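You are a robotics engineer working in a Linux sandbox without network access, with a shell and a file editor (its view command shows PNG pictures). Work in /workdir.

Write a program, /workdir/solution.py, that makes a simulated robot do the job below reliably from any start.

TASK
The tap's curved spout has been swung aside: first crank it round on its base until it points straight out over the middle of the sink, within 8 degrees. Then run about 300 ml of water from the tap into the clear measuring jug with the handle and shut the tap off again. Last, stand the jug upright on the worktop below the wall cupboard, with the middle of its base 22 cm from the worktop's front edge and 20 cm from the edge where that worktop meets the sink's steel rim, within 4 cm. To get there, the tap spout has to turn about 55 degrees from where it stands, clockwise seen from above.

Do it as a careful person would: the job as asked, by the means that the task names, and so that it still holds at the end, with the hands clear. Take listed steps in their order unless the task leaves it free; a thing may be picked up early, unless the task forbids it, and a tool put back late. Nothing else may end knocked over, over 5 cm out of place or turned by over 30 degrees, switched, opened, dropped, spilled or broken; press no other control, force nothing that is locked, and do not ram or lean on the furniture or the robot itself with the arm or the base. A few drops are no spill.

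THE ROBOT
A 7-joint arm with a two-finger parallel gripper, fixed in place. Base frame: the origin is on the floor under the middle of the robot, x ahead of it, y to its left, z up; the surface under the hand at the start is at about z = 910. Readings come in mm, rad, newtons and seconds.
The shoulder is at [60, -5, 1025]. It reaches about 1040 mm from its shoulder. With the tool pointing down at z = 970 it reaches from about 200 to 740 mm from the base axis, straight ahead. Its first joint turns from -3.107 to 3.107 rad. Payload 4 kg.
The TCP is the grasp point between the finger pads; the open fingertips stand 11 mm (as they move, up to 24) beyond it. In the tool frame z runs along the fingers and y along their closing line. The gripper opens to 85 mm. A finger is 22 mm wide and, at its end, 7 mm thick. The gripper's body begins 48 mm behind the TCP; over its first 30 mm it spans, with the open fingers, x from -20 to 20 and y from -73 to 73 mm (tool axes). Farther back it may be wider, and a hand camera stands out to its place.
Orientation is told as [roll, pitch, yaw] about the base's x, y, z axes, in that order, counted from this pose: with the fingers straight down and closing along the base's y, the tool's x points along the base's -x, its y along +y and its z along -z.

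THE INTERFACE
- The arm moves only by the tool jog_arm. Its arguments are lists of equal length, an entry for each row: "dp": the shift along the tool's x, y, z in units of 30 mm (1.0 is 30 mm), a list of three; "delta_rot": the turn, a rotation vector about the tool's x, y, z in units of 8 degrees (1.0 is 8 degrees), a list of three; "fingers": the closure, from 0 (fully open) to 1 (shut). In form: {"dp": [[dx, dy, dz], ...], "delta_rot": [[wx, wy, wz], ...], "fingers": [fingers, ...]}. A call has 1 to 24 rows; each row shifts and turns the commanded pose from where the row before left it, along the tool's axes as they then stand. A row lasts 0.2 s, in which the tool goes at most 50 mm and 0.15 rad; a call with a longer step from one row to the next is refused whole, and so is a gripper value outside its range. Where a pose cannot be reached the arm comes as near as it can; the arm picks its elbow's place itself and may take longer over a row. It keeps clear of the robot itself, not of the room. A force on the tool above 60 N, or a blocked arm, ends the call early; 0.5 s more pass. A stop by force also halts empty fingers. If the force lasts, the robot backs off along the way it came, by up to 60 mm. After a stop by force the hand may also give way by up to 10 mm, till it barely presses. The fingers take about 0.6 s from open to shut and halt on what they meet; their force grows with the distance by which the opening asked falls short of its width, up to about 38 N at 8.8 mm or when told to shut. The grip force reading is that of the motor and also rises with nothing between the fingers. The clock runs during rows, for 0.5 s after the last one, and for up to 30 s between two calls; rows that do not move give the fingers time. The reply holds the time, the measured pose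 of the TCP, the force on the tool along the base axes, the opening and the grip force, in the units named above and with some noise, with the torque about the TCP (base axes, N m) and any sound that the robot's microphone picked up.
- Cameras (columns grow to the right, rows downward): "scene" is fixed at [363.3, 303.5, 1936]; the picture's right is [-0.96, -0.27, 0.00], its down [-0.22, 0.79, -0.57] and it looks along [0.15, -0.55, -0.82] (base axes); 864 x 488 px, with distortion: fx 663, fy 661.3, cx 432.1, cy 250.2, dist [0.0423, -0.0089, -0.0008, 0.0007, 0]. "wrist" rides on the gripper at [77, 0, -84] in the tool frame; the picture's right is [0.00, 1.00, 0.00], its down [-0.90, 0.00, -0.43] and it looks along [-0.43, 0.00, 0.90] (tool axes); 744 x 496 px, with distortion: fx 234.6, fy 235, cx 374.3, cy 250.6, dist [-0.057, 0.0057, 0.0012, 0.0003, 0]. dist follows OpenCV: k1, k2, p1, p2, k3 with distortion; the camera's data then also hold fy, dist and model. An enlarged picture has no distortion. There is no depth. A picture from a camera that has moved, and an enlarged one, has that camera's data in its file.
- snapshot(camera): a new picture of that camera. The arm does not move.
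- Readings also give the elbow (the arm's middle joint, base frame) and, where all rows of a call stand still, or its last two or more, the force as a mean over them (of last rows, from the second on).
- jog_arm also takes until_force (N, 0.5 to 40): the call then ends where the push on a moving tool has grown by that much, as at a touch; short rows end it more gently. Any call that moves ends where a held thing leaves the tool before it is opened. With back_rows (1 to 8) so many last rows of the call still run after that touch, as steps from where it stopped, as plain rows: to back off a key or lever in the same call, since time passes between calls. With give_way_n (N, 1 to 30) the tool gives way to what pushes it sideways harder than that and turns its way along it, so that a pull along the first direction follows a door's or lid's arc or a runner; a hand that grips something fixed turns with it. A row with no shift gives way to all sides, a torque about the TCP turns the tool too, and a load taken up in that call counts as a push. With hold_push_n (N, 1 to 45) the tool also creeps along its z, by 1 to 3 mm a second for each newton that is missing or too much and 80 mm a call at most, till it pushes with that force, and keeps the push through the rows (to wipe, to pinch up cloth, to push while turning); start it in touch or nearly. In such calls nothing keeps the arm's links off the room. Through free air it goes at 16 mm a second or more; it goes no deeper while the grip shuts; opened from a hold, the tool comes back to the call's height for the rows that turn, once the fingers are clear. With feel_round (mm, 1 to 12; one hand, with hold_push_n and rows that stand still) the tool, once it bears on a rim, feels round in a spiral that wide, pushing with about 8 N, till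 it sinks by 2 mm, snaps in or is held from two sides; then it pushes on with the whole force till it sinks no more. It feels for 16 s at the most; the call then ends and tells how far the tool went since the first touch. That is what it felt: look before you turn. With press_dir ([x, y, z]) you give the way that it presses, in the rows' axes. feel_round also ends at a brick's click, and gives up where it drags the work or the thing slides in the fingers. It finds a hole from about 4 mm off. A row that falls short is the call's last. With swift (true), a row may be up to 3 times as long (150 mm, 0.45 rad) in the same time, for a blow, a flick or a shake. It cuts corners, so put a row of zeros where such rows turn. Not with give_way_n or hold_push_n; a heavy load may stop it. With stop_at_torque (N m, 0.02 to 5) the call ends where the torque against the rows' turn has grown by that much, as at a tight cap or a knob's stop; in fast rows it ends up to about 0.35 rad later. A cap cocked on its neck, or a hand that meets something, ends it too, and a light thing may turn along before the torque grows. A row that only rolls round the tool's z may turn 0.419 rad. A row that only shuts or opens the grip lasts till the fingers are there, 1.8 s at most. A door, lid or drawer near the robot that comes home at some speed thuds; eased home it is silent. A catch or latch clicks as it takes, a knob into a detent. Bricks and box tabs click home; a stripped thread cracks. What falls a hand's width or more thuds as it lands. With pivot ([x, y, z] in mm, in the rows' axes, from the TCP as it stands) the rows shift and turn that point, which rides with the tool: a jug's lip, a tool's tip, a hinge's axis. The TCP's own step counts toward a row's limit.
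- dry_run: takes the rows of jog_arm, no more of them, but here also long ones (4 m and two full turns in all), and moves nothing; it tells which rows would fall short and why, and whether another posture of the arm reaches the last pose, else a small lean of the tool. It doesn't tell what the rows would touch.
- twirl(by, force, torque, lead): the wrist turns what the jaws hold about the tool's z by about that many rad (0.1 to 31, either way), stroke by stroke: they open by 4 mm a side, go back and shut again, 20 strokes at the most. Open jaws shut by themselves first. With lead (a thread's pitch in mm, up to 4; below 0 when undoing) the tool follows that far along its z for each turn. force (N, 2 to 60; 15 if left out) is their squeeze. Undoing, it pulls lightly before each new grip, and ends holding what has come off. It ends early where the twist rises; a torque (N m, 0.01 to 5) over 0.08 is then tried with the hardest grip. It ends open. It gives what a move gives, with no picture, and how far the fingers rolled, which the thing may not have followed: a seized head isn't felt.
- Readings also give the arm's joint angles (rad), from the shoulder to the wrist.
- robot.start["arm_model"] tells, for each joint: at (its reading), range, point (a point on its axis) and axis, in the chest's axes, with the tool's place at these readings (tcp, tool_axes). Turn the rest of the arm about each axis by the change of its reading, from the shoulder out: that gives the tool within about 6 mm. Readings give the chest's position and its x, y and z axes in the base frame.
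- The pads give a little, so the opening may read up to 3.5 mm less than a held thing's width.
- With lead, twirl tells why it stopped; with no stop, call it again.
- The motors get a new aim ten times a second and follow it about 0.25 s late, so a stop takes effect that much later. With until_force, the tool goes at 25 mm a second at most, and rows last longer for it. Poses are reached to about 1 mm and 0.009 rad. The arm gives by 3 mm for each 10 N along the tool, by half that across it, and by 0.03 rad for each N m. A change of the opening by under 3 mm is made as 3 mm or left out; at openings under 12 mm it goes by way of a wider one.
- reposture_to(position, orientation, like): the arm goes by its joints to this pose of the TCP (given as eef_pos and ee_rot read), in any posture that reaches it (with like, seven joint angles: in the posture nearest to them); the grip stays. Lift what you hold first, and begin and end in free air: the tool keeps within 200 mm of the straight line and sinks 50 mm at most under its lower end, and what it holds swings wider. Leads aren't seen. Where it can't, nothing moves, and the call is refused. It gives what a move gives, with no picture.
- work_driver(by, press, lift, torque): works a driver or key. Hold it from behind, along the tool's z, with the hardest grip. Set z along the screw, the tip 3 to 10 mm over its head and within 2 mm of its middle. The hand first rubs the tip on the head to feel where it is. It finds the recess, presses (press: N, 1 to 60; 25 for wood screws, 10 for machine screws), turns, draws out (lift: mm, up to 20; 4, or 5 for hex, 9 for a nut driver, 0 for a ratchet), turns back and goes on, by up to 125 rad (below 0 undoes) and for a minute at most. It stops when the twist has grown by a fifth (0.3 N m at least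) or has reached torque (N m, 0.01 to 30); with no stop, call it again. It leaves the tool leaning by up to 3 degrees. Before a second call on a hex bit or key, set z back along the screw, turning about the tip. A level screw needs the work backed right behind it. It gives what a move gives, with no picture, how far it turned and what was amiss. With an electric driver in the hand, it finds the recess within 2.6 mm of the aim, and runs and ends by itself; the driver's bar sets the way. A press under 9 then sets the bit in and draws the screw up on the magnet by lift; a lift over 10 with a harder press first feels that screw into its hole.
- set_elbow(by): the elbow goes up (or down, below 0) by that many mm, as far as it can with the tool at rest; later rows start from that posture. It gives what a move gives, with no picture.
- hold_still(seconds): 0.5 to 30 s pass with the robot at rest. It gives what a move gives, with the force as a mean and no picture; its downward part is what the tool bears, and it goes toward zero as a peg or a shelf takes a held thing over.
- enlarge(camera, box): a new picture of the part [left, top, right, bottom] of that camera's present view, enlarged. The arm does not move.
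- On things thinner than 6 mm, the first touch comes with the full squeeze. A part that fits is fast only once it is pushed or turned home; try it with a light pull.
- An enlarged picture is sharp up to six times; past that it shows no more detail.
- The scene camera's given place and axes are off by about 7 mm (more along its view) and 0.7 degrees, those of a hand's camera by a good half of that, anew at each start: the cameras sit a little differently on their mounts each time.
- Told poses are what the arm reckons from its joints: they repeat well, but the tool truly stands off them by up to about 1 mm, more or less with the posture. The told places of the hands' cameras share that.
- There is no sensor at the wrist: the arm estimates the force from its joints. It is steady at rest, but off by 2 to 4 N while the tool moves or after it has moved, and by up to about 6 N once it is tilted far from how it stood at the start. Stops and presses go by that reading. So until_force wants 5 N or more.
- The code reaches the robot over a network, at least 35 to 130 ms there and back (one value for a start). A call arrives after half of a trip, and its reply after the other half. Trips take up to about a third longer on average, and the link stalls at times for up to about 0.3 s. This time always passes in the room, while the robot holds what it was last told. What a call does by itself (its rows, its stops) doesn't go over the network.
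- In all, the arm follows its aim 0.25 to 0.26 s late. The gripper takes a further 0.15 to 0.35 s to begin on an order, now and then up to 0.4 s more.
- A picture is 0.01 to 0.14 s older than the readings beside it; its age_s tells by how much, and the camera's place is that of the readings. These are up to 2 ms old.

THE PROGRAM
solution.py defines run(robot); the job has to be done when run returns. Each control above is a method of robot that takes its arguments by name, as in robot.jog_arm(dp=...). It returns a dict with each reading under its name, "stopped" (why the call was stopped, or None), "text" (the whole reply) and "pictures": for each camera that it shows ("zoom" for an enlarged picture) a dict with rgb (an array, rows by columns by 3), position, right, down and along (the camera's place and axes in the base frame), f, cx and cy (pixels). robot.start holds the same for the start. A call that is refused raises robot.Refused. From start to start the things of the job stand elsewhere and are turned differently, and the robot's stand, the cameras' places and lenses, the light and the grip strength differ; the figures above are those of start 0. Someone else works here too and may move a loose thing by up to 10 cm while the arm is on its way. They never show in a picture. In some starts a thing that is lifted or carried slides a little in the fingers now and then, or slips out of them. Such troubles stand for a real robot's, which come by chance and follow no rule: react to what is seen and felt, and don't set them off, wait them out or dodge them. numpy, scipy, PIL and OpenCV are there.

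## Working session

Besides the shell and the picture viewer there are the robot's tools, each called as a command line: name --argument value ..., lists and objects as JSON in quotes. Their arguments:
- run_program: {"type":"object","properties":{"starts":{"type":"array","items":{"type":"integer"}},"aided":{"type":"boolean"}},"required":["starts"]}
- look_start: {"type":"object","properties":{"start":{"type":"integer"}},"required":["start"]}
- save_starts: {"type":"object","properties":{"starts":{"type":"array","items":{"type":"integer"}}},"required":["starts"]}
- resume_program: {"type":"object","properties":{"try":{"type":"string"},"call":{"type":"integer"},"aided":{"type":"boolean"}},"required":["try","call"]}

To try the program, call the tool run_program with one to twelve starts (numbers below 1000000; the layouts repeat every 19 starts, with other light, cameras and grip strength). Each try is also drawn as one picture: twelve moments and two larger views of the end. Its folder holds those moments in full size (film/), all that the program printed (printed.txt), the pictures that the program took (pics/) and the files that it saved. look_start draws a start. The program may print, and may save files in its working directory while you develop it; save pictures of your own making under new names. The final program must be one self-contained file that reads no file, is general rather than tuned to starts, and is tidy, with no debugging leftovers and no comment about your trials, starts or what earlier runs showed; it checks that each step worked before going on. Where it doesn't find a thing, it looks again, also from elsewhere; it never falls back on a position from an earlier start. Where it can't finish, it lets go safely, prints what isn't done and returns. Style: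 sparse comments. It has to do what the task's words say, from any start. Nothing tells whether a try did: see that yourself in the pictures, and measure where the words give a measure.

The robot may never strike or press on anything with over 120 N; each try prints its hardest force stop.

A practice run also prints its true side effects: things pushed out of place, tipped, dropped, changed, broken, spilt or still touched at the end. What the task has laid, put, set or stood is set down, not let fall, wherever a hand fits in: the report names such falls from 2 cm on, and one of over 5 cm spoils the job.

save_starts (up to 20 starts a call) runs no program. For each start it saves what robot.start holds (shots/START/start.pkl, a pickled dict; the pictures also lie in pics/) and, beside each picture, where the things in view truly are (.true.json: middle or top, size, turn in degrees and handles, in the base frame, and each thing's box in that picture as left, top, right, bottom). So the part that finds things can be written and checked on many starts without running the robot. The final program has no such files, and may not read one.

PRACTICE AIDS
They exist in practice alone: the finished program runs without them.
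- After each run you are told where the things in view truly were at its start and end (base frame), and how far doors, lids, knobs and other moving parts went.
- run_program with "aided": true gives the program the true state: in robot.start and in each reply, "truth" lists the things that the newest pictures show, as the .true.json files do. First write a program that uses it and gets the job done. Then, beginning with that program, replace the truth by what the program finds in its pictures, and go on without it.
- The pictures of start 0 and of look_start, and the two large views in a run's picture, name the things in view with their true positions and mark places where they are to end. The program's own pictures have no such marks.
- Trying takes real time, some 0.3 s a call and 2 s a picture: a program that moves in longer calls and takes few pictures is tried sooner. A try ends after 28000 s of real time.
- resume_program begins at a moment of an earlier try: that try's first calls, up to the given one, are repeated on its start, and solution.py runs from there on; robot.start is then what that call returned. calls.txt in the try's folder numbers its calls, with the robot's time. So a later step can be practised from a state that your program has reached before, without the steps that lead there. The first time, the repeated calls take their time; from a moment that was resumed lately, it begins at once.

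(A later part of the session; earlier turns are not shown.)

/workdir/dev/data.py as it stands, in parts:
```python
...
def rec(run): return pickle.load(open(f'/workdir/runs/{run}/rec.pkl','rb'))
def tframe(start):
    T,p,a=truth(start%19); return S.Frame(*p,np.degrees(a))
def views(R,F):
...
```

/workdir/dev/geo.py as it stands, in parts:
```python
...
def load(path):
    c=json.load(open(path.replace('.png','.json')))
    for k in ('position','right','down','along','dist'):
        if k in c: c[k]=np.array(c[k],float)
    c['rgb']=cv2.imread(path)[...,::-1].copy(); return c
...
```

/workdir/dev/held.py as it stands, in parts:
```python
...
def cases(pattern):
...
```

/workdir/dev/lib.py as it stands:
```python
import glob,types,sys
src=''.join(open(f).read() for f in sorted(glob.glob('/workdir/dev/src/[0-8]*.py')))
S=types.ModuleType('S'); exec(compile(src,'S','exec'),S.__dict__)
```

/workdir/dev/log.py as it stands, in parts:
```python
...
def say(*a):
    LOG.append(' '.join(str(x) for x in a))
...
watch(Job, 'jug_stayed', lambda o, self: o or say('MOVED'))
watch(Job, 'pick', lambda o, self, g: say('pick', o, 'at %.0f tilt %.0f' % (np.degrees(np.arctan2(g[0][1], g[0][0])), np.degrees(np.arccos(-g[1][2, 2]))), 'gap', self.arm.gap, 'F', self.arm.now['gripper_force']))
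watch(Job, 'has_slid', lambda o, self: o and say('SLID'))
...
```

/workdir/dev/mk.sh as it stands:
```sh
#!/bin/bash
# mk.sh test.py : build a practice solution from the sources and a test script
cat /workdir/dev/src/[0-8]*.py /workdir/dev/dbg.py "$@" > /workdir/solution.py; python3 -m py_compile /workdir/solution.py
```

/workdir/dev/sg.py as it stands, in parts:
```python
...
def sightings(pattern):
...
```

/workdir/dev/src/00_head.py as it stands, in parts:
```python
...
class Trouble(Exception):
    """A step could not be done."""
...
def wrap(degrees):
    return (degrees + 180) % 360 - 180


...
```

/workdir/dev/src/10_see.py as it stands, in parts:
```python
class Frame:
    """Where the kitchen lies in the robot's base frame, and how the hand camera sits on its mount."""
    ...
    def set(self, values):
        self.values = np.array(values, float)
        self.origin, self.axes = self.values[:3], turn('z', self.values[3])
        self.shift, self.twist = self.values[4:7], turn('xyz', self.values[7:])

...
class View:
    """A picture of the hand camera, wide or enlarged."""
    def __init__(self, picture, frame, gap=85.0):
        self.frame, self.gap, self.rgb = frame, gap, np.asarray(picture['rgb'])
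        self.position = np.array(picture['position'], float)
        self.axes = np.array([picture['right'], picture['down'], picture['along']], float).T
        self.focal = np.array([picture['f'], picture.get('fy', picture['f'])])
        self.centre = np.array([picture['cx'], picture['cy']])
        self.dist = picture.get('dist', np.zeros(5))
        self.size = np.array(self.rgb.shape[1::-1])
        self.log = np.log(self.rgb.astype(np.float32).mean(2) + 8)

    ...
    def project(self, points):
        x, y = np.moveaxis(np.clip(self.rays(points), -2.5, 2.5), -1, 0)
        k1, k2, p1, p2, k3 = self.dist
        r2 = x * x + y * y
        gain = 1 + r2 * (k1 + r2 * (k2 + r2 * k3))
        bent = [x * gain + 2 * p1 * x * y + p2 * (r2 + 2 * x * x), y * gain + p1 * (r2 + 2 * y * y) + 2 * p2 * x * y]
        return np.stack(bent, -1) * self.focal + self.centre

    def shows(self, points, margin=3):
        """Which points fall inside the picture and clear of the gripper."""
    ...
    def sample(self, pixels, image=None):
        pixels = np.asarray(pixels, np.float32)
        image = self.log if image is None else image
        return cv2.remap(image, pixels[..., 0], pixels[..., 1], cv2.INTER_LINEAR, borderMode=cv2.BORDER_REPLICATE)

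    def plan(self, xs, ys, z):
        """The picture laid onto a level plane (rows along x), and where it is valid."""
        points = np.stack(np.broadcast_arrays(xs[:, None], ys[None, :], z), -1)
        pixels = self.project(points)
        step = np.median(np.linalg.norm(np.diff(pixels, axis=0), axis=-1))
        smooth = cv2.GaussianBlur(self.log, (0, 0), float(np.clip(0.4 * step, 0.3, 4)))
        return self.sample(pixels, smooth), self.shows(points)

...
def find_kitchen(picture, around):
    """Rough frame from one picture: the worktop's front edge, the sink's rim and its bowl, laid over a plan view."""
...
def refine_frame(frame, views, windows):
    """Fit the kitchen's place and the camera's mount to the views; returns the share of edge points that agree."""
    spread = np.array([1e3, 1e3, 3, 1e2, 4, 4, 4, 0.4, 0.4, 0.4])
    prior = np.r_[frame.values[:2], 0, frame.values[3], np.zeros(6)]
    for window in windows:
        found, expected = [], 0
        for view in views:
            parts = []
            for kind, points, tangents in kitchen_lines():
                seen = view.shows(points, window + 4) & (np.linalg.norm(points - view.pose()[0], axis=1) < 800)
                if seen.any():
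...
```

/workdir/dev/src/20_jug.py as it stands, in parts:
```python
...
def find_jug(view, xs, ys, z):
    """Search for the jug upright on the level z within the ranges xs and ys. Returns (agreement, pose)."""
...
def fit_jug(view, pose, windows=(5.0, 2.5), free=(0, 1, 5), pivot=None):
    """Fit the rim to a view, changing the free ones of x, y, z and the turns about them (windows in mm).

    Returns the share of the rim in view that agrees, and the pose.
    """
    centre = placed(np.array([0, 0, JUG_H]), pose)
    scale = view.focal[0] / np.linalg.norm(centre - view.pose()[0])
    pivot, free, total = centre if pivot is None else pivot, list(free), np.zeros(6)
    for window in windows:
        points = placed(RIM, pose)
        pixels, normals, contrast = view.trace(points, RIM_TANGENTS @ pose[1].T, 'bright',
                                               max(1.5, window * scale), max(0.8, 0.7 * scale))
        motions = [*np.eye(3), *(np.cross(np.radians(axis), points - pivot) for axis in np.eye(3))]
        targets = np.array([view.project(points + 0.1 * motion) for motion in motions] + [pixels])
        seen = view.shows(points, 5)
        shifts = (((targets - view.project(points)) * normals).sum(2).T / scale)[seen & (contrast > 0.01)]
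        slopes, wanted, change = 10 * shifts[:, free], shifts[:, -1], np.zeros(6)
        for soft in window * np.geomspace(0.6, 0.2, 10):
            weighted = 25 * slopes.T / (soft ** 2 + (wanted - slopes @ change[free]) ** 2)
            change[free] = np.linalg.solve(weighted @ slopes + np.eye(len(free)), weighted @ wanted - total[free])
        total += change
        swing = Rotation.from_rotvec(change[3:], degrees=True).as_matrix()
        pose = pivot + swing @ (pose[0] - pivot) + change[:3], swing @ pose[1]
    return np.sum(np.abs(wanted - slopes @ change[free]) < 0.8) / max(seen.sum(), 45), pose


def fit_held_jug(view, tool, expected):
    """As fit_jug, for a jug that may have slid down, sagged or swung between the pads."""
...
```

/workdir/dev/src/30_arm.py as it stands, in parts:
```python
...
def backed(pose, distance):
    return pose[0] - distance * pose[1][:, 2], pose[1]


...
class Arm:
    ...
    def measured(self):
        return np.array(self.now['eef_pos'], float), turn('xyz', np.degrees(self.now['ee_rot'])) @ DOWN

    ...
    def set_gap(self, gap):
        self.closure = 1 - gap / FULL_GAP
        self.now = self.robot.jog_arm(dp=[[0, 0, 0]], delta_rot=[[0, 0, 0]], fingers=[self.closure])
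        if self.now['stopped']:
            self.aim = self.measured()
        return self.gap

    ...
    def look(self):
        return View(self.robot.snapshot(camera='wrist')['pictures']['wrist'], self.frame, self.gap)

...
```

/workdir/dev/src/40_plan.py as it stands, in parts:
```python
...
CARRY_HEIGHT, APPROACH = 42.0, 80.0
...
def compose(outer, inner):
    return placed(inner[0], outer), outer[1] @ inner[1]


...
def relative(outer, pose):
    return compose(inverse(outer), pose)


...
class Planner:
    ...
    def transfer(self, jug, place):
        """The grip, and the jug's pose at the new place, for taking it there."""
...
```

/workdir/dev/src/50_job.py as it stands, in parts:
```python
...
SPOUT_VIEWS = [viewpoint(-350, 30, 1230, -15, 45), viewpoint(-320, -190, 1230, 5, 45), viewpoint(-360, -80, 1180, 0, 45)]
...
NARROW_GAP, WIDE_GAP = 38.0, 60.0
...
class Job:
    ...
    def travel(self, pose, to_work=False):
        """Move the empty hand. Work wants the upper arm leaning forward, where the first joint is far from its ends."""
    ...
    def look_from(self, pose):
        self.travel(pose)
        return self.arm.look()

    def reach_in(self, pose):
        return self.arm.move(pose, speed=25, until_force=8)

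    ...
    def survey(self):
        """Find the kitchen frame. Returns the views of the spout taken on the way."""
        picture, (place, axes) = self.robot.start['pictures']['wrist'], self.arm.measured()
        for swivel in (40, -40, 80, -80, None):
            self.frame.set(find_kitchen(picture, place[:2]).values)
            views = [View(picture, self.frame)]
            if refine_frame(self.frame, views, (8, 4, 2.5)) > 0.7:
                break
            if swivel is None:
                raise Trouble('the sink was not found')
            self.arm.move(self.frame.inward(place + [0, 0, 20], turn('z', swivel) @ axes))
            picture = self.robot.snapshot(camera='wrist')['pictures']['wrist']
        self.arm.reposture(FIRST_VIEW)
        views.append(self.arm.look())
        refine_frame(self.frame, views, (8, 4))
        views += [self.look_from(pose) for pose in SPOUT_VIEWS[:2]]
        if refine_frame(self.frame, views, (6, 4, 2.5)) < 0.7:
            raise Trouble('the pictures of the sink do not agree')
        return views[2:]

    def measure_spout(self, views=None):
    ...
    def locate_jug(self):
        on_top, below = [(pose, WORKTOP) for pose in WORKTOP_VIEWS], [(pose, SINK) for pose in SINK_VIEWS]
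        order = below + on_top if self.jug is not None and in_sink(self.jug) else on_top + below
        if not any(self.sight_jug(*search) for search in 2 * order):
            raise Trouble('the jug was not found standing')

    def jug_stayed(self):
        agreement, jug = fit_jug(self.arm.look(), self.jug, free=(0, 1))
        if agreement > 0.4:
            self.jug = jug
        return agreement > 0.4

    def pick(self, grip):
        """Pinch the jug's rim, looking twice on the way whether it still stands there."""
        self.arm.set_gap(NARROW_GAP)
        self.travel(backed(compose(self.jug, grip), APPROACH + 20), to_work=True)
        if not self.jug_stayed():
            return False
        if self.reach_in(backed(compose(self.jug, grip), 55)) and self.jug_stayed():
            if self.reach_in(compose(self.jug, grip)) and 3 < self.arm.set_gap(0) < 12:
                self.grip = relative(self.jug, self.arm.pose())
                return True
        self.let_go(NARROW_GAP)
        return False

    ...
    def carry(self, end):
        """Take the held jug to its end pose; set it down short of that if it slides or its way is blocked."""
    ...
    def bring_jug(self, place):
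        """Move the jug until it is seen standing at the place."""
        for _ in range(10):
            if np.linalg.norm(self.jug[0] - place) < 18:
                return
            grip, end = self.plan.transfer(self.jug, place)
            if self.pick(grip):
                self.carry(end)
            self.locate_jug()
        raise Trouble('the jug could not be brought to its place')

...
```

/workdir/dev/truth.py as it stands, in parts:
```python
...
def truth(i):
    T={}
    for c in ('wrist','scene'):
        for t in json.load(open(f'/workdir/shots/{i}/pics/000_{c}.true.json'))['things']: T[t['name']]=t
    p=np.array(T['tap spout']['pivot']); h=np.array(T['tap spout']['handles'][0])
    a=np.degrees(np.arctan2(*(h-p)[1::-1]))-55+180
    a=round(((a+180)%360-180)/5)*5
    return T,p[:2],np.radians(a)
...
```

View /workdir/view/a.png

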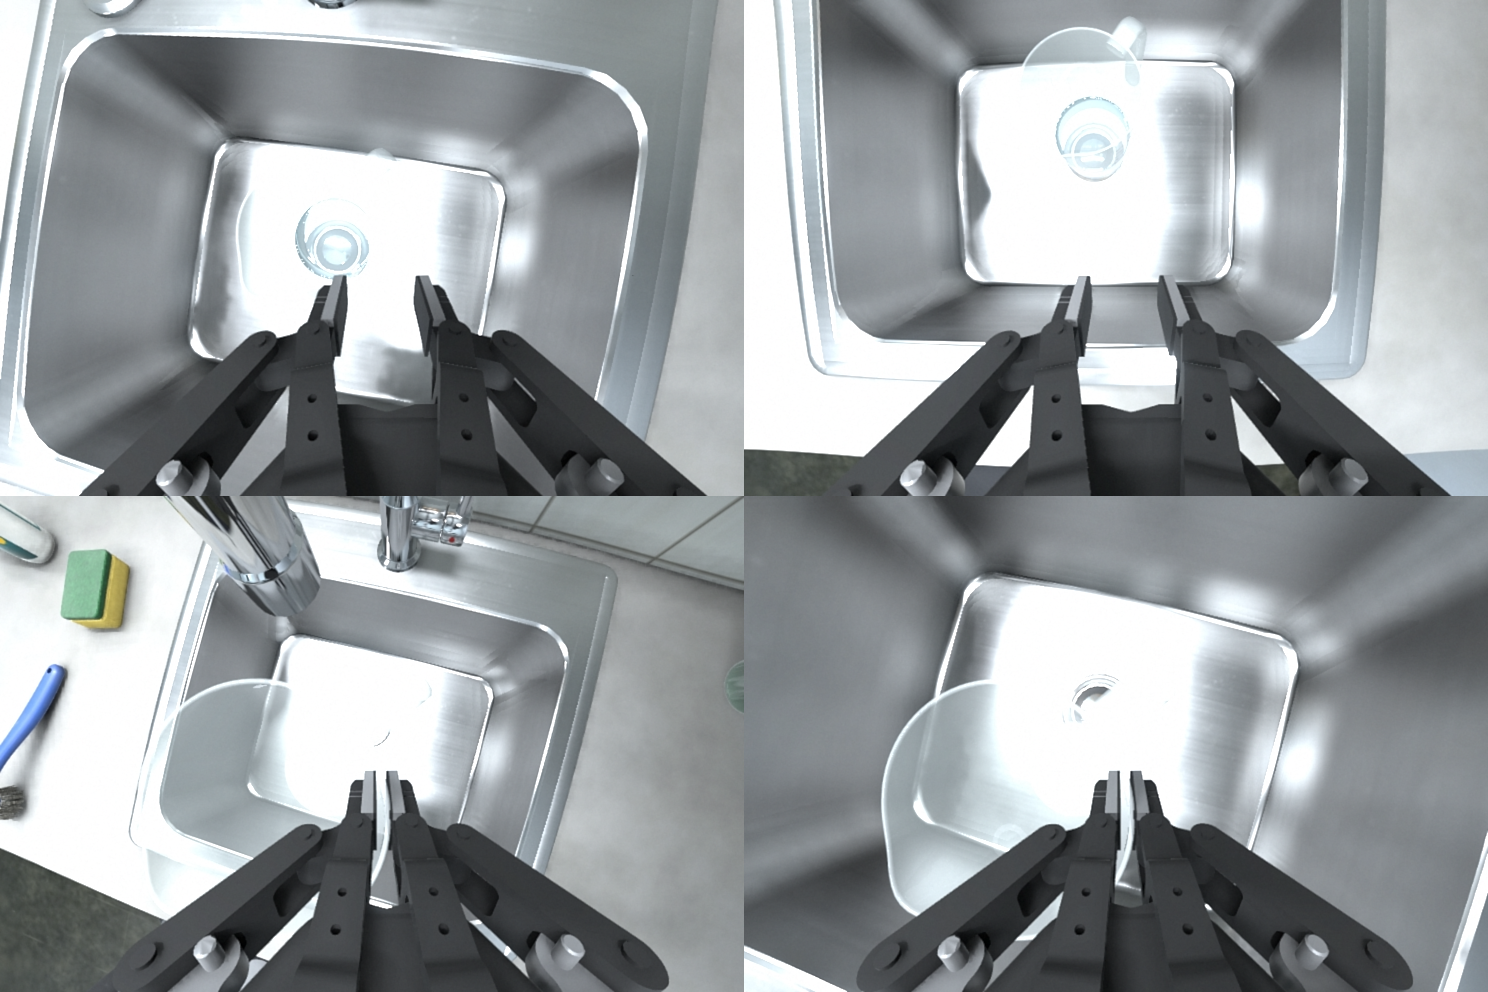

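```bash
cd /workdir/dev; python3 - <<'E'
import glob,cv2,numpy as np
for d in sorted(glob.glob('/workdir/runs/021*')):
    fs=sorted(glob.glob(d+'/pics/*_wrist.png'))
    s=[(cv2.imread(f).min(2)>=250).mean() for f in fs]
    print(d.split('/')[-1],'%.2f %.2f'%(np.median(s),max(s)),end=' | ')
E
cat truth.py; ls ../shots/3 ../shots/3/pics
```

```text
021_start112 0.00 0.01 | 021_start113 0.00 0.01 | 021_start114 0.00 0.02 | 021_start115 0.01 0.03 | 021_start116 0.01 0.03 | 021_start117 0.00 0.00 | 021_start118 0.00 0.01 | 021_start2001 0.02 0.04 | 021_start3002 0.02 0.02 | 021_start4003 0.01 0.03 | 021_start5004 0.15 0.26 | 021_start6005 0.00 0.00 | import json,pickle,numpy as np
def truth(i):
    T={}
    for c in ('wrist','scene'):
        for t in json.load(open(f'/workdir/shots/{i}/pics/000_{c}.true.json'))['things']: T[t['name']]=t
    p=np.array(T['tap spout']['pivot']); h=np.array(T['tap spout']['handles'][0])
    a=np.degrees(np.arctan2(*(h-p)[1::-1]))-55+180
    a=round(((a+180)%360-180)/5)*5
    return T,p[:2],np.radians(a)
if __name__=='__main__':
  for i in range(19):
    T,p,a=truth(i)
    R=np.array([[np.cos(a),np.sin(a)],[-np.sin(a),np.cos(a)]])
    j=T['measuring jug']; y=np.radians(j['yaw'])
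    c=np.array(j['centre'][:2])-np.array([np.cos(y),np.sin(y)])*0
    d=pickle.load(open(f'/workdir/shots/{i}/start.pkl','rb'))
    print(i,round(np.degrees(a)),'base',(R@-p).round(),'jug',(R@(c-p)).round(),'yaw',(j['yaw']-round(np.degrees(a))+180)%360-180,'hand',(R@(np.array(d['eef_pos'][:2])-p)).round(),'hd',np.linalg.norm(np.array(j['handles'][0][:2])-c).round(),'dist',np.linalg.norm(c).round(),d['joint angles'], [k for k in T if k not in('tap spout','measuring jug','right sink unit worktop')])
../shots/3:
pics
start.pkl

../shots/3/pics:
000_scene.json
000_scene.png
000_scene.true.json
000_wrist.json
000_wrist.png
000_wrist.true.json
```

save_starts --starts '[7001,7002,7003,7004,7005,7006,7007,7008,7009,7010,7011,7012,7013,7014,7015,7016,7017,7018,7019,7020]'

```text
shots/7001: start.pkl, pics/000_scene.true.json, pics/000_wrist.true.json
shots/7002: start.pkl, pics/000_scene.true.json, pics/000_wrist.true.json
shots/7003: start.pkl, pics/000_scene.true.json, pics/000_wrist.true.json
shots/7004: start.pkl, pics/000_scene.true.json, pics/000_wrist.true.json
shots/7005: start.pkl, pics/000_scene.true.json, pics/000_wrist.true.json
shots/7006: start.pkl, pics/000_scene.true.json, pics/000_wrist.true.json
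shots/7007: start.pkl, pics/000_scene.true.json, pics/000_wrist.true.json
shots/7008: start.pkl, pics/000_scene.true.json, pics/000_wrist.true.json
shots/7009: start.pkl, pics/000_scene.true.json, pics/000_wrist.true.json
shots/7010: start.pkl, pics/000_scene.true.json, pics/000_wrist.true.json
shots/7011: start.pkl, pics/000_scene.true.json, pics/000_wrist.true.json
shots/7012: start.pkl, pics/000_scene.true.json, pics/000_wrist.true.json
shots/7013: start.pkl, pics/000_scene.true.json, pics/000_wrist.true.json
shots/7014: start.pkl, pics/000_scene.true.json, pics/000_wrist.true.json
shots/7015: start.pkl, pics/000_scene.true.json, pics/000_wrist.true.json
shots/7016: start.pkl, pics/000_scene.true.json, pics/000_wrist.true.json
shots/7017: start.pkl, pics/000_scene.true.json, pics/000_wrist.true.json
shots/7018: start.pkl, pics/000_scene.true.json, pics/000_wrist.true.json
shots/7019: start.pkl, pics/000_scene.true.json, pics/000_wrist.true.json
shots/7020: start.pkl, pics/000_scene.true.json, pics/000_wrist.true.json
```

save_starts --starts '[7021,7022,7023,7024,7025,7026,7027,7028,7029,7030,7031,7032,7033,7034,7035,7036,7037,7038,7039,7040]'

```text
shots/7021: start.pkl, pics/000_scene.true.json, pics/000_wrist.true.json
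shots/7022: start.pkl, pics/000_scene.true.json, pics/000_wrist.true.json
shots/7023: start.pkl, pics/000_scene.true.json, pics/000_wrist.true.json
shots/7024: start.pkl, pics/000_scene.true.json, pics/000_wrist.true.json
shots/7025: start.pkl, pics/000_scene.true.json, pics/000_wrist.true.json
shots/7026: start.pkl, pics/000_scene.true.json, pics/000_wrist.true.json
shots/7027: start.pkl, pics/000_scene.true.json, pics/000_wrist.true.json
shots/7028: start.pkl, pics/000_scene.true.json, pics/000_wrist.true.json
shots/7029: start.pkl, pics/000_scene.true.json, pics/000_wrist.true.json
shots/7030: start.pkl, pics/000_scene.true.json, pics/000_wrist.true.json
shots/7031: start.pkl, pics/000_scene.true.json, pics/000_wrist.true.json
shots/7032: start.pkl, pics/000_scene.true.json, pics/000_wrist.true.json
shots/7033: start.pkl, pics/000_scene.true.json, pics/000_wrist.true.json
shots/7034: start.pkl, pics/000_scene.true.json, pics/000_wrist.true.json
shots/7035: start.pkl, pics/000_scene.true.json, pics/000_wrist.true.json
shots/7036: start.pkl, pics/000_scene.true.json, pics/000_wrist.true.json
shots/7037: start.pkl, pics/000_scene.true.json, pics/000_wrist.true.json
shots/7038: start.pkl, pics/000_scene.true.json, pics/000_wrist.true.json
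shots/7039: start.pkl, pics/000_scene.true.json, pics/000_wrist.true.json
shots/7040: start.pkl, pics/000_scene.true.json, pics/000_wrist.true.json
```

save_starts --starts '[7041,7042,7043,7044,7045,7046,7047,7048,7049,7050,7051,7052,7053,7054,7055,7056,7057,7058,7059,7060]'

```text
shots/7041: start.pkl, pics/000_scene.true.json, pics/000_wrist.true.json
shots/7042: start.pkl, pics/000_scene.true.json, pics/000_wrist.true.json
shots/7043: start.pkl, pics/000_scene.true.json, pics/000_wrist.true.json
shots/7044: start.pkl, pics/000_scene.true.json, pics/000_wrist.true.json
shots/7045: start.pkl, pics/000_scene.true.json, pics/000_wrist.true.json
shots/7046: start.pkl, pics/000_scene.true.json, pics/000_wrist.true.json
shots/7047: start.pkl, pics/000_scene.true.json, pics/000_wrist.true.json
shots/7048: start.pkl, pics/000_scene.true.json, pics/000_wrist.true.json
shots/7049: start.pkl, pics/000_scene.true.json, pics/000_wrist.true.json
shots/7050: start.pkl, pics/000_scene.true.json, pics/000_wrist.true.json
shots/7051: start.pkl, pics/000_scene.true.json, pics/000_wrist.true.json
shots/7052: start.pkl, pics/000_scene.true.json, pics/000_wrist.true.json
shots/7053: start.pkl, pics/000_scene.true.json, pics/000_wrist.true.json
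shots/7054: start.pkl, pics/000_scene.true.json, pics/000_wrist.true.json
shots/7055: start.pkl, pics/000_scene.true.json, pics/000_wrist.true.json
shots/7056: start.pkl, pics/000_scene.true.json, pics/000_wrist.true.json
shots/7057: start.pkl, pics/000_scene.true.json, pics/000_wrist.true.json
shots/7058: start.pkl, pics/000_scene.true.json, pics/000_wrist.true.json
shots/7059: start.pkl, pics/000_scene.true.json, pics/000_wrist.true.json
shots/7060: start.pkl, pics/000_scene.true.json, pics/000_wrist.true.json
```

save_starts --starts '[7061,7062,7063,7064,7065,7066,7067,7068,7069,7070,7071,7072,7073,7074,7075,7076,7077,7078,7079,7080]'

```text
shots/7061: start.pkl, pics/000_scene.true.json, pics/000_wrist.true.json
shots/7062: start.pkl, pics/000_scene.true.json, pics/000_wrist.true.json
shots/7063: start.pkl, pics/000_scene.true.json, pics/000_wrist.true.json
shots/7064: start.pkl, pics/000_scene.true.json, pics/000_wrist.true.json
shots/7065: start.pkl, pics/000_scene.true.json, pics/000_wrist.true.json
shots/7066: start.pkl, pics/000_scene.true.json, pics/000_wrist.true.json
shots/7067: start.pkl, pics/000_scene.true.json, pics/000_wrist.true.json
shots/7068: start.pkl, pics/000_scene.true.json, pics/000_wrist.true.json
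shots/7069: start.pkl, pics/000_scene.true.json, pics/000_wrist.true.json
shots/7070: start.pkl, pics/000_scene.true.json, pics/000_wrist.true.json
shots/7071: start.pkl, pics/000_scene.true.json, pics/000_wrist.true.json
shots/7072: start.pkl, pics/000_scene.true.json, pics/000_wrist.true.json
shots/7073: start.pkl, pics/000_scene.true.json, pics/000_wrist.true.json
shots/7074: start.pkl, pics/000_scene.true.json, pics/000_wrist.true.json
shots/7075: start.pkl, pics/000_scene.true.json, pics/000_wrist.true.json
shots/7076: start.pkl, pics/000_scene.true.json, pics/000_wrist.true.json
shots/7077: start.pkl, pics/000_scene.true.json, pics/000_wrist.true.json
shots/7078: start.pkl, pics/000_scene.true.json, pics/000_wrist.true.json
shots/7079: start.pkl, pics/000_scene.true.json, pics/000_wrist.true.json
shots/7080: start.pkl, pics/000_scene.true.json, pics/000_wrist.true.json
```

save_starts --starts '[7081,7082,7083,7084,7085,7086,7087,7088,7089,7090,7091,7092,7093,7094,7095,7096,7097,7098,7099,7100]'

```text
shots/7081: start.pkl, pics/000_scene.true.json, pics/000_wrist.true.json
shots/7082: start.pkl, pics/000_scene.true.json, pics/000_wrist.true.json
shots/7083: start.pkl, pics/000_scene.true.json, pics/000_wrist.true.json
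shots/7084: start.pkl, pics/000_scene.true.json, pics/000_wrist.true.json
shots/7085: start.pkl, pics/000_scene.true.json, pics/000_wrist.true.json
shots/7086: start.pkl, pics/000_scene.true.json, pics/000_wrist.true.json
shots/7087: start.pkl, pics/000_scene.true.json, pics/000_wrist.true.json
shots/7088: start.pkl, pics/000_scene.true.json, pics/000_wrist.true.json
shots/7089: start.pkl, pics/000_scene.true.json, pics/000_wrist.true.json
shots/7090: start.pkl, pics/000_scene.true.json, pics/000_wrist.true.json
shots/7091: start.pkl, pics/000_scene.true.json, pics/000_wrist.true.json
shots/7092: start.pkl, pics/000_scene.true.json, pics/000_wrist.true.json
shots/7093: start.pkl, pics/000_scene.true.json, pics/000_wrist.true.json
shots/7094: start.pkl, pics/000_scene.true.json, pics/000_wrist.true.json
shots/7095: start.pkl, pics/000_scene.true.json, pics/000_wrist.true.json
shots/7096: start.pkl, pics/000_scene.true.json, pics/000_wrist.true.json
shots/7097: start.pkl, pics/000_scene.true.json, pics/000_wrist.true.json
shots/7098: start.pkl, pics/000_scene.true.json, pics/000_wrist.true.json
shots/7099: start.pkl, pics/000_scene.true.json, pics/000_wrist.true.json
shots/7100: start.pkl, pics/000_scene.true.json, pics/000_wrist.true.json
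```

```bash
cd /workdir/dev; nproc; cat > f3.py <<'E'
# first-picture survey on all saved starts
from data import *
import sys,os,multiprocessing as mp,cv2
cv2.setNumThreads(1)
def one(s):
    d=pickle.load(open(f'/workdir/shots/{s}/start.pkl','rb')); T=tframe(s) if s<19 else None
    from truth import truth
    _,p,a=truth(s); T=S.Frame(*p,np.degrees(a))
    pic=d['pictures']['wrist']; F=S.Frame(); F.set(S.find_kitchen(pic,np.array(d['eef_pos'][:2])).values)
    def err(): 
        e=T.axes.T@(F.origin-T.origin); return [int(round(e[0])),int(round(e[1])),round(float(S.wrap(F.values[3]-T.values[3])),1)]
    e0=err(); q=S.refine_frame(F,[S.View(pic,F)],(8,4,2.5)); e1=err()
    return s,e0,round(float(q),2),e1,round(float((np.asarray(pic['rgb']).min(2)>=250).mean()),2),round(float(np.asarray(pic['rgb']).mean()))
if __name__=='__main__':
    ss=sorted(int(x) for x in os.listdir('/workdir/shots'))
    with mp.Pool(os.cpu_count()) as P: out=P.map(one,ss)
    for s,e0,q,e1,sat,m in out:
        if max(abs(e0[0]),abs(e0[1]))>20 or max(abs(e1[0]),abs(e1[1]))>12 or q<0.75 or sat>0.06: print(s,s%19,e0,q,e1,sat,m)
    print(len(out),'q',np.percentile([o[2] for o in out],[0,5,50]),'mean',np.percentile([o[5] for o in out],[0,5,50,95,100]))
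    print(np.abs([o[1] for o in out]).max(0), np.std([o[1] for o in out],0),np.std([o[3] for o in out],0))
E
OMP_NUM_THREADS=1 OPENBLAS_NUM_THREADS=1 python3 f3.py
```

```text
2
7040 10 [-11, -6, 0.0] 0.79 [-7, -131, 0.3] 0.0 72
7041 11 [-14, 6, 0.0] 0.97 [-4, -44, 0.2] 0.0 66
7042 12 [-6, 5, 0.0] 0.95 [-2, -34, 0.2] 0.0 57
7074 6 [-140, 182, -7.5] 0.22 [-144, 196, -6.5] 0.01 78
119 q [0.22  0.888 0.99 ] mean [ 41.   59.   71.   89.2 110. ]
[140.  182.    7.5] [13.09793738 17.65250416  0.78738644] [13.57282039 22.56826536  0.65616962]
```

```bash
cd /workdir/dev; python3 - <<'E'
import re
p='src/10_see.py'; s=open(p).read()
s=s.replace("spread = np.array([1e3, 1e3, 3, 1e2, 4, 4, 4, 0.4, 0.4, 0.4])","spread = np.array([10, 10, 3, 3, 4, 4, 4, 0.4, 0.4, 0.4])")
s=s.replace("self.frame, self.gap, self.rgb = frame, gap, np.asarray(picture['rgb'])","self.picture, self.frame, self.gap, self.rgb = picture, frame, gap, np.asarray(picture['rgb'])")
open(p,'w').write(s)
E
OMP_NUM_THREADS=1 OPENBLAS_NUM_THREADS=1 python3 f3.py
cat > f4.py <<'E'
# second stage of the survey on all recorded runs
from data import *
import sys,os,multiprocessing as mp,cv2,time
cv2.setNumThreads(1)
def one(d):
    run=d.split('/')[-2]; st=int(run.split('start')[1]); R=rec(run)
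    p,a=None,None
    fr=[e[3]['frame'] for e in R if e[1]=='note' and 'frame' in e[3]]
    T=S.Frame()
    if fr: T.set(fr[0])
    else: T=tframe(st)
    def err(F): 
        e=T.axes.T@(F.origin-T.origin); return [int(round(e[0])),int(round(e[1])),round(float(S.wrap(F.values[3]-T.values[3])),1)]
    pic=R[0][3]['pictures']['wrist']; F=S.Frame(); F.set(S.find_kitchen(pic,np.array(R[0][3]['eef_pos'][:2])).values)
    V=[S.View(pic,F)]; q0=S.refine_frame(F,V,(8,4,2.5)); e0=err(F)
    snaps=[e for e in R if e[1]=='snapshot'][:3]
    V.append(S.View(snaps[0][3]['pictures']['wrist'],F)); q1=S.refine_frame(F,V,(8,4,2.5)); e1=err(F)
    t=time.time(); F.set(S.find_kitchen(V[1].picture,np.array(snaps[0][4]['eef_pos'][:2])).values); t=time.time()-t; er=err(F)
    q2=S.refine_frame(F,V,(8,4,2.5)); e2=err(F)
    F.set(T.values); F.set(T.values+np.r_[T.axes@[0,42,0],np.zeros(7)]); q3=S.refine_frame(F,V,(8,4,2.5)); e3=err(F)
    return '%s %.2f %s | %.2f %s | %s %.2f %s | wrong %.2f %s %.1fs'%(run,q0,e0,q1,e1,er,q2,e2,q3,e3,t)
if __name__=='__main__':
    ds=sorted(glob.glob('/workdir/runs/019*/rec.pkl')+glob.glob('/workdir/runs/021*/rec.pkl'))
    with mp.Pool(2) as P: print('\n'.join(P.map(one,ds)))
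E
OMP_NUM_THREADS=1 OPENBLAS_NUM_THREADS=1 python3 f4.py
```

```text
7074 6 [-140, 182, -7.5] 0.21 [-144, 193, -6.6] 0.01 78
119 q [0.21 0.89 0.99] mean [ 41.   59.   71.   89.2 110. ]
[140.  182.    7.5] [13.09793738 17.65250416  0.78738644] [13.46762865 18.1134293   0.66230963]
019_start100 1.00 [0, -5, 0.0] | 1.00 [0, 0, 0.1] | [4, 5, -0.1] 1.00 [0, 1, 0.2] | wrong 0.78 [0, 24, 0.4] 3.8s
019_start101 1.00 [-3, -2, -0.3] | 1.00 [0, 1, -0.2] | [-2, -6, -0.1] 1.00 [0, 0, -0.3] | wrong 0.77 [1, 40, -0.3] 4.0s
019_start102 0.92 [-2, 1, 0.3] | 0.96 [0, 1, 0.2] | [-2, 0, 0.0] 0.96 [0, 1, 0.2] | wrong 0.66 [1, 28, 0.2] 4.1s
019_start103 1.00 [-4, -4, -0.4] | 1.00 [0, -2, -0.4] | [6, -1, 0.0] 1.00 [0, -2, -0.4] | wrong 0.77 [0, 22, -0.2] 4.2s
019_start104 1.00 [-2, 7, -0.0] | 1.00 [-1, 1, 0.1] | [8, -5, -0.1] 1.00 [0, 0, -0.0] | wrong 0.75 [0, 29, 0.0] 3.9s
019_start105 1.00 [2, -8, -0.4] | 1.00 [-1, -1, -0.2] | [-8, -2, -0.3] 1.00 [-1, -1, -0.2] | wrong 0.72 [-1, 28, -0.1] 4.1s
019_start106 0.99 [0, -5, -0.0] | 1.00 [0, 0, -0.0] | [0, 2, -0.1] 1.00 [0, 0, 0.0] | wrong 0.77 [-1, 27, 0.2] 4.6s
019_start107 0.99 [-8, -2, 0.1] | 0.99 [0, 0, 0.1] | [9, 3, -0.1] 0.99 [0, 1, 0.2] | wrong 0.75 [0, 33, 0.4] 3.3s
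019_start108 0.96 [0, -3, -0.5] | 0.98 [0, 2, 0.1] | [-4, -2, -0.4] 0.98 [0, 2, 0.1] | wrong 0.69 [0, 22, 0.2] 3.3s
019_start109 0.91 [-7, -5, -0.0] | 0.95 [0, 0, -0.1] | [9, 0, 0.0] 0.96 [0, 0, -0.1] | wrong 0.74 [0, 24, 0.1] 5.0s
019_start110 0.98 [0, -1, -0.1] | 0.99 [0, -1, -0.1] | [0, -5, 0.0] 0.99 [0, -1, -0.1] | wrong 0.63 [1, 38, -0.1] 4.9s
019_start111 0.90 [-2, -1, -0.2] | 0.95 [0, 0, -0.1] | [-1, -1, -0.1] 0.95 [0, 0, -0.1] | wrong 0.66 [1, 27, -0.0] 3.0s
021_start112 0.87 [-1, -1, -0.0] | 0.94 [0, -1, -0.1] | [5, -5, -0.2] 0.94 [0, -1, -0.2] | wrong 0.71 [0, 33, -0.0] 4.3s
021_start113 1.00 [0, 0, -0.0] | 0.98 [0, 0, 0.1] | [1, -5, -0.1] 0.98 [0, 0, 0.0] | wrong 0.72 [1, 27, 0.1] 4.4s
021_start114 1.00 [-1, -3, -0.0] | 1.00 [0, -1, -0.1] | [10, -2, -0.1] 1.00 [0, -1, -0.1] | wrong 0.73 [0, 34, 0.1] 4.7s
021_start115 0.90 [-8, -1, -0.1] | 0.95 [0, 1, 0.1] | [7, 3, -1.5] 0.95 [0, 1, 0.1] | wrong 0.67 [-1, 33, 0.1] 4.5s
021_start116 0.96 [-4, 1, 0.1] | 0.98 [0, 0, -0.0] | [7, -4, 0.1] 0.98 [0, 0, -0.1] | wrong 0.74 [0, 45, 0.1] 4.1s
021_start117 0.99 [0, -3, 0.0] | 0.98 [1, -1, -0.1] | [8, 2, 0.1] 0.98 [1, -1, -0.0] | wrong 0.73 [1, 34, 0.1] 4.8s
021_start118 0.19 [-130, 199, -4.5] | 0.27 [-129, 200, -4.2] | [-10, -7, 0.0] 0.85 [0, 1, 0.1] | wrong 0.76 [1, 22, 0.5] 4.7s
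021_start2001 1.00 [2, -4, -0.1] | 1.00 [0, -1, -0.2] | [-8, -3, -0.1] 1.00 [0, -1, -0.1] | wrong 0.65 [-2, 37, 0.1] 4.5s
021_start3002 1.00 [-1, -5, -0.4] | 0.99 [1, -4, -0.3] | [6, -8, -1.5] 0.99 [1, -5, -0.3] | wrong 0.78 [1, 36, -0.3] 4.8s
021_start4003 1.00 [0, 2, -0.5] | 1.00 [0, -1, -0.1] | [4, -7, -1.5] 1.00 [0, -2, -0.2] | wrong 0.74 [1, 41, -0.2] 4.3s
021_start5004 0.95 [-1, 5, 0.4] | 0.90 [0, 1, 0.2] | [5, -7, -0.0] 0.90 [0, 0, 0.1] | wrong 0.62 [1, 42, 0.1] 4.9s
021_start6005 0.99 [-3, -9, -0.4] | 0.99 [0, -1, -0.2] | [2, -5, -1.4] 0.99 [0, -1, -0.2] | wrong 0.65 [-2, 30, 0.0] 4.6s
```

```bash
cd /workdir/dev; python3 - <<'E'
p='src/20_jug.py'; s=open(p).read()
old=s[s.index("        seen = view.shows(points, 5)\n"):s.index("        slopes, wanted, change")]
new="""        seen, found = view.shows(points, 5), contrast > 0.01
        due = seen & (found | ~view.burnt_out(points))
        shifts = (((targets - view.project(points)) * normals).sum(2).T / scale)[seen & found]
"""
s=s.replace(old,new).replace("/ max(seen.sum(), 45), pose","/ max(due.sum(), 45), pose")
open(p,'w').write(s)
p='src/10_see.py'; s=open(p).read()
s=s.replace("""    def plan(self, xs, ys, z):""","""    def burnt_out(self, points):
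        return self.sample(self.project(points)[None])[0] > np.log(245 + 8)

    def plan(self, xs, ys, z):""")
open(p,'w').write(s)
p='src/50_job.py'; s=open(p).read()
old=s[s.index("        views.append(self.arm.look())\n        refine_frame"):s.index("        views += [self.look_from(pose) for pose in SPOUT_VIEWS[:2]]")]
new="""        views.append(self.arm.look())
        agreement, first = refine_frame(self.frame, views, (8, 4, 2.5)), self.frame.values
        if agreement < 0.85:
            self.frame.set(find_kitchen(views[1].picture, self.arm.measured()[0][:2]).values)
            if refine_frame(self.frame, views, (8, 4, 2.5)) < agreement:
                self.frame.set(first)
"""
s=s.replace(old,new)
old=s[s.index("    def pick(self, grip):"):s.index("            if self.reach_in(compose(self.jug, grip)) and 3")]
new='''    def pick(self, grip, confirmed):
        """Pinch the jug's rim, looking twice on the way whether it still stands there.

        Glare can hide the rim from here, so a place that was just confirmed from elsewhere holds without it.
        """
        self.arm.set_gap(NARROW_GAP)
        self.travel(backed(compose(self.jug, grip), APPROACH + 20), to_work=True)
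        if not (self.jug_stayed() or confirmed):
            return False
        if self.reach_in(backed(compose(self.jug, grip), 55)) and (self.jug_stayed() or confirmed):
'''
s=s.replace(old,new)
old=s[s.index("        for _ in range(10):\n            if np.linalg.norm(self.jug[0] - place)"):s.index("        raise Trouble('the jug could not be brought")]
new='''        confirmed = False
        for _ in range(10):
            if np.linalg.norm(self.jug[0] - place) < 18:
                return
            before = self.jug[0]
            grip, end = self.plan.transfer(self.jug, place)
            if self.pick(grip, confirmed):
                self.carry(end)
            self.locate_jug()
            confirmed = np.linalg.norm(self.jug[0] - before) < 5
'''
s=s.replace(old,new)
open(p,'w').write(s)
p='log.py'; s=open(p).read()
s=s.replace("lambda o, self, g: say('pick'","lambda o, self, g, c: say('pick'")
open(p,'w').write(s)
E
cat held.py; OMP_NUM_THREADS=1 python3 sg.py '021_start5004'; echo; python3 held.py 021_start5004; grep -c MOVED ../runs/019*/log.txt ../runs/021*/log.txt ../runs/018*/log.txt | sed 's/.*runs.//;s/.log.txt//' | tr '\n' ' '; for f in ../runs/0{17,18,19,21}*/log.txt; do awk -v f=$f '/^sight/{l=$0} /MOVED/{print f, l}' $f; done | grep -v 5004 | sed 's/.*runs.//;s/.log.txt//'
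```

```text
import glob,pickle,numpy as np,cv2
from lib import S
def cases(pattern):
    out=[]
    for d in sorted(glob.glob('/workdir/runs/'+pattern)):
        try: R=pickle.load(open(d+'/rec.pkl','rb'))
        except Exception: continue
        for i,e in enumerate(R):
            if e[0]=='held' and e[1]=='note':
                sn=R[i-1]; F=S.Frame(); F.set(e[3]['frame']); last=sn[4]
                v=S.View(sn[3]['pictures']['wrist'],F,last['finger_gap'])
                tool=F.inward(np.array(last['eef_pos']),S.turn('xyz',np.degrees(last['ee_rot']))@S.DOWN)
                t=[x for x in sn[3].get('truth',[]) if x['name']=='measuring jug']
                out.append((d.split('/')[-1],v,tool,e[3]['expected'],t[0] if t else None))
    return out
def draw(v,poses):
    im=np.ascontiguousarray(v.rgb[...,::-1]).copy(); im=cv2.resize(im,None,fx=2,fy=2,interpolation=cv2.INTER_CUBIC)
    for pose,c in zip(poses,[(0,0,255),(0,255,0),(255,0,0)]):
        P=S.placed(S.RIM,pose)
        for (x,y),s in list(zip(v.project(P),v.shows(P,5)))[::2]:
            cv2.circle(im,(int(2*x+.5),int(2*y+.5)),2 if s else 1,c,-1)
    return im

021_start5004 v0 1.00 m1.00 1.00 h-143|v0 1.00 m1.27 1.00 h-145|v3 0.80 m0.06 0.86 h-35|v3 0.94 m0.05 0.85 h-36|v4 0.87 m0.85 0.91 h-35|v3 0.91 m0.12 0.85 h-36|v4 0.92 m0.91 0.96 h-35|v3 0.92 m0.13 0.86 h-36|v4 0.89 m0.85 0.94 h-35|v3 0.84 m0.14 0.86 h-36|v3 0.90 m0.18 0.86 h-36|v3 0.67|v4 0.90 m0.85 0.94 h-35|v3 0.89 m0.11 0.86 h-36|v3 0.89 m0.13 0.86 h-36|v3 0.90 m0.11 0.84 h-36|v3 0.89 m0.11 0.85 h-36|v3 0.89 m0.09 0.85 h-36|v3 0.87 m0.14 0.87 h-36|v3 0.90 m0.11 0.86 h-36|
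019_start100:1 019_start101:1 019_start102:0 019_start103:0 019_start104:0 019_start105:0 019_start106:0 019_start107:1 019_start108:1 019_start109:0 019_start110:0 019_start111:1 021_start112:0 021_start113:0 021_start114:0 021_start115:0 021_start116:0 021_start117:0 021_start118:1 021_start2001:0 021_start3002:0 021_start4003:1 021_start5004:11 021_start6005:1 018_start21:0 018_start30:0 018_start38:0 018_start39:0 018_start41:0 018_start43:1 018_start45:1 018_start50:0 018_start51:0 018_start56:0 017_start21 sight [-420, -250, 1200] ([-386, -494, 910], -138)
017_start23 sight [-420, -250, 1200] ([-210, -374, 910], 5)
017_start30 sight [-420, -250, 1200] ([-202, -416, 910], -168)
017_start36 sight [-420, -250, 1200] ([-233, -606, 910], -12)
018_start43 sight [-420, -250, 1200] ([-294, -510, 910], -100)
018_start45 sight [-420, -250, 1200] ([-414, -464, 910], -143)
019_start100 sight [-420, -250, 1200] ([-293, -508, 910], -100)
019_start101 sight [-420, -250, 1200] ([-336, -451, 910], -14)
019_start107 sight [-420, -250, 1200] ([-285, -502, 910], -49)
019_start108 sight [-420, -250, 1200] ([-283, -421, 910], 141)
019_start111 sight [-420, -250, 1200] ([-343, -460, 910], -12)
021_start118 sight [-420, -250, 1200] ([-209, -375, 910], 5)
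021_start4003 sight [-420, -250, 1200] ([-279, -423, 910], 141)
021_start6005 sight [-420, -250, 1200] ([-399, -403, 910], -120)
```

```bash
cd /workdir/dev; cat > g1.py <<'E'
from held import *
import sg
for n,v,tool,exp,t in cases('021_start5004'):
    q,j=S.fit_held_jug(v,tool,exp); g=S.relative(j,tool)[0][2]-S.relative(exp,tool)[0][2]
    print('held %.2f drop %.0f tilt %.0f'%(q,g,np.degrees(np.arccos(min(j[1][:,2]@exp[1][:,2],1)))), 'false find', [round(float(x),2) for x in (lambda r:(r[0],*r[1][0]))(S.find_jug(v,*S.SINK))])
for n,k,reg,v,z in sg.sightings('021_start5004'):
    q,j=S.find_jug(v,*reg); print(k,'%.2f'%q,j[0].round(),end='|')
E
OMP_NUM_THREADS=1 python3 g1.py; ./mk.sh log.py
```

```text
held 1.00 drop 0 tilt 1 false find [0.0, -370.0, -176.0, 740.0]
held 0.67 drop 0 tilt 1 false find [0.37, -178.76, -103.56, 740.0]
held 0.76 drop 4 tilt 2 false find [0.36, -289.63, 39.14, 740.0]
held 0.73 drop 3 tilt 1 false find [0.47, -199.16, 22.95, 740.0]
0 1.00 [-414. -464.  910.]|0 1.00 [-400. -411.  910.]|3 0.80 [-192.   -3.  740.]|3 0.94 [-192.   -3.  740.]|4 0.87 [-191.   -4.  740.]|3 0.91 [-192.   -2.  740.]|4 0.92 [-191.   -4.  740.]|3 0.92 [-192.   -2.  740.]|4 0.89 [-191.   -4.  740.]|3 0.84 [-192.   -3.  740.]|3 0.90 [-192.   -3.  740.]|3 0.67 [-191.   -3.  740.]|4 0.90 [-191.   -4.  740.]|3 0.89 [-192.   -3.  740.]|3 0.89 [-192.   -3.  740.]|3 0.90 [-192.   -2.  740.]|3 0.89 [-192.   -2.  740.]|3 0.89 [-192.   -2.  740.]|3 0.87 [-192.   -3.  740.]|3 0.90 [-192.   -2.  740.]|
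```

run_program --starts '[3002,5004,7040,7074]'

```text
start 3002: the program ran to its end; ended at 208 s after 114 calls; force stops 0; side effects: none; picture: runs/027_start3002/film.png
truly, at the start (base frame, mm): tap spout middle [733.0, -144.0, 1182.0], turned to 55.0 degrees (shut 0.0, open 60.0); measuring jug middle [492.0, -424.0, 982.0], turned -53.0 degrees; right sink unit worktop top [538.0, -752.0, 910.0], turned -90.0 degrees
truly, at the end (base frame, mm): tap spout middle [700.0, -80.0, 1182.0], turned to 0.3 degrees (shut 0.0, open 60.0); measuring jug middle [452.0, -564.0, 982.0], turned -82.0 degrees; right sink unit worktop top [538.0, -752.0, 910.0], turned -90.0 degrees; soap pump middle [719.0, -540.0, 1104.0], slid to -0.0 (shut 0.0, open 13.0); soap pump collar middle [728.0, -540.0, 997.0], turned 90.0 degrees; tap lever middle [778.0, -139.0, 982.0], turned to 0.0 degrees (shut 0.0, open 40.0)
truly, parts that move: tap spout turns from 0 (shut) to 60 (open) degrees: 55 at the start, 0.3 to 55 on the way, 0.3 at the end; tap lever turns from 0 (shut) to 40 (open) degrees: -0 at the start, -0 to 0.1 on the way, 0 at the end; soap pump slides from 0 (shut) to 13 (open) mm: -0 at the start, -0 to -0 on the way, -0 at the end
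The jug holds 301 ml.
Done.
a54.5 m3.4|UNW|a1.0 m4.0|s20 +-0.0|w124|w122|s20 +0.3|w253|w247|s10 +-0.0|w303|w299|a1.0 m3.5 none x0

start 5004: the program ran to its end; ended at 324 s after 198 calls; force stops 0; side effects: none; picture: runs/027_start5004/film.png
truly, at the start (base frame, mm): tap spout middle [691.0, 417.0, 1182.0], turned to 55.0 degrees (shut 0.0, open 60.0); measuring jug middle [711.0, -142.0, 982.0], turned -98.0 degrees
truly, at the end (base frame, mm): tap spout middle [623.0, 438.0, 1182.0], turned to 0.7 degrees (shut 0.0, open 60.0); measuring jug middle [778.0, -88.0, 982.0], turned -77.0 degrees; right sink unit worktop top [983.0, -152.0, 910.0], turned -45.0 degrees; soap pump middle [961.0, 126.0, 1104.0], slid to -0.0 (shut 0.0, open 13.0); soap pump collar middle [967.0, 133.0, 997.0], turned 135.0 degrees; tap lever middle [720.0, 451.0, 982.0], turned to 0.0 degrees (shut 0.0, open 40.0)
truly, parts that move: tap spout turns from 0 (shut) to 60 (open) degrees: 55 at the start, 0.5 to 55 on the way, 0.7 at the end; tap lever turns from 0 (shut) to 40 (open) degrees: -0 at the start, -0 to 0.1 on the way, 0 at the end; soap pump slides from 0 (shut) to 13 (open) mm: -0 at the start, -0 to -0 on the way, -0 at the end
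The jug holds 304 ml.
Done.
a55.0 m2.7|UNW|a1.5 m4.0|SLID|s20 +0.0|w118|w118|s20 +-0.0|w237|w241|s12 +-0.1|w305|w303|MOVED|MOVED|SLID|SLID|SLID|a1.5 m3.9 none x4

start 7040: the program ran to its end; ended at 235 s after 135 calls; force stops 0; side effects: none; picture: runs/027_start7040/film.png
truly, at the start (base frame, mm): tap spout middle [733.0, -94.0, 1182.0], turned to 55.0 degrees (shut 0.0, open 60.0); measuring jug middle [451.0, -439.0, 982.0], turned 65.0 degrees; right sink unit worktop top [538.0, -702.0, 910.0], turned -90.0 degrees
truly, at the end (base frame, mm): tap spout middle [700.0, -32.0, 1182.0], turned to 1.7 degrees (shut 0.0, open 60.0); measuring jug middle [449.0, -489.0, 982.0], turned 80.0 degrees; right sink unit worktop top [538.0, -702.0, 910.0], turned -90.0 degrees; soap pump middle [719.0, -490.0, 1104.0], slid to -0.0 (shut 0.0, open 13.0); soap pump collar middle [728.0, -490.0, 997.0], turned 90.0 degrees; tap lever middle [778.0, -90.0, 982.0], turned to -0.0 degrees (shut 0.0, open 40.0)
truly, parts that move: tap spout turns from 0 (shut) to 60 (open) degrees: 55 at the start, 1.7 to 55.4 on the way, 1.7 at the end; tap lever turns from 0 (shut) to 40 (open) degrees: -0 at the start, -0 to 0.1 on the way, -0 at the end; soap pump slides from 0 (shut) to 13 (open) mm: -0 at the start, -0 to -0 on the way, -0 at the end
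The jug holds 298 ml.
Done.
a55.0 m2.5|a2.5 m4.3|UNW|s20 +0.5|w116|w120|s20 +0.9|w245|w249|s11 +-0.0|w295|w301|SLID|a2.5 m4.0 none x1

start 7074: the program ran to its end; ended at 252 s after 132 calls; force stops 0; side effects: none; picture: runs/027_start7074/film.png
truly, at the start (base frame, mm): tap spout middle [726.0, 452.0, 1182.0], turned to 55.0 degrees (shut 0.0, open 60.0); measuring jug middle [811.0, -19.0, 982.0], turned 31.0 degrees; dish brush middle [119.0, 600.0, 930.0], turned -145.0 degrees
truly, at the end (base frame, mm): tap spout middle [660.0, 472.0, 1182.0], turned to 2.0 degrees (shut 0.0, open 60.0); measuring jug middle [825.0, -38.0, 982.0], turned -4.0 degrees; right sink unit worktop top [1019.0, -116.0, 910.0], turned -45.0 degrees; soap pump middle [996.0, 162.0, 1104.0], slid to -0.0 (shut 0.0, open 13.0); soap pump collar middle [1003.0, 168.0, 997.0], turned 135.0 degrees; tap lever middle [755.0, 487.0, 982.0], turned to 0.0 degrees (shut 0.0, open 40.0)
truly, parts that move: tap spout turns from 0 (shut) to 60 (open) degrees: 55 at the start, 2 to 55.7 on the way, 2 at the end; tap lever turns from 0 (shut) to 40 (open) degrees: -0 at the start, -0 to -0 on the way, 0 at the end; soap pump slides from 0 (shut) to 13 (open) mm: -0 at the start, -0 to -0 on the way, -0 at the end
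The jug holds 297 ml.
Done.
a55.0 m2.8|a3.0 m3.0|UNW|s20 +0.5|w114|w122|s20 +0.3|w233|w241|s12 +-0.0|w295|w299|SLID|a3.0 m3.7 none x0
```

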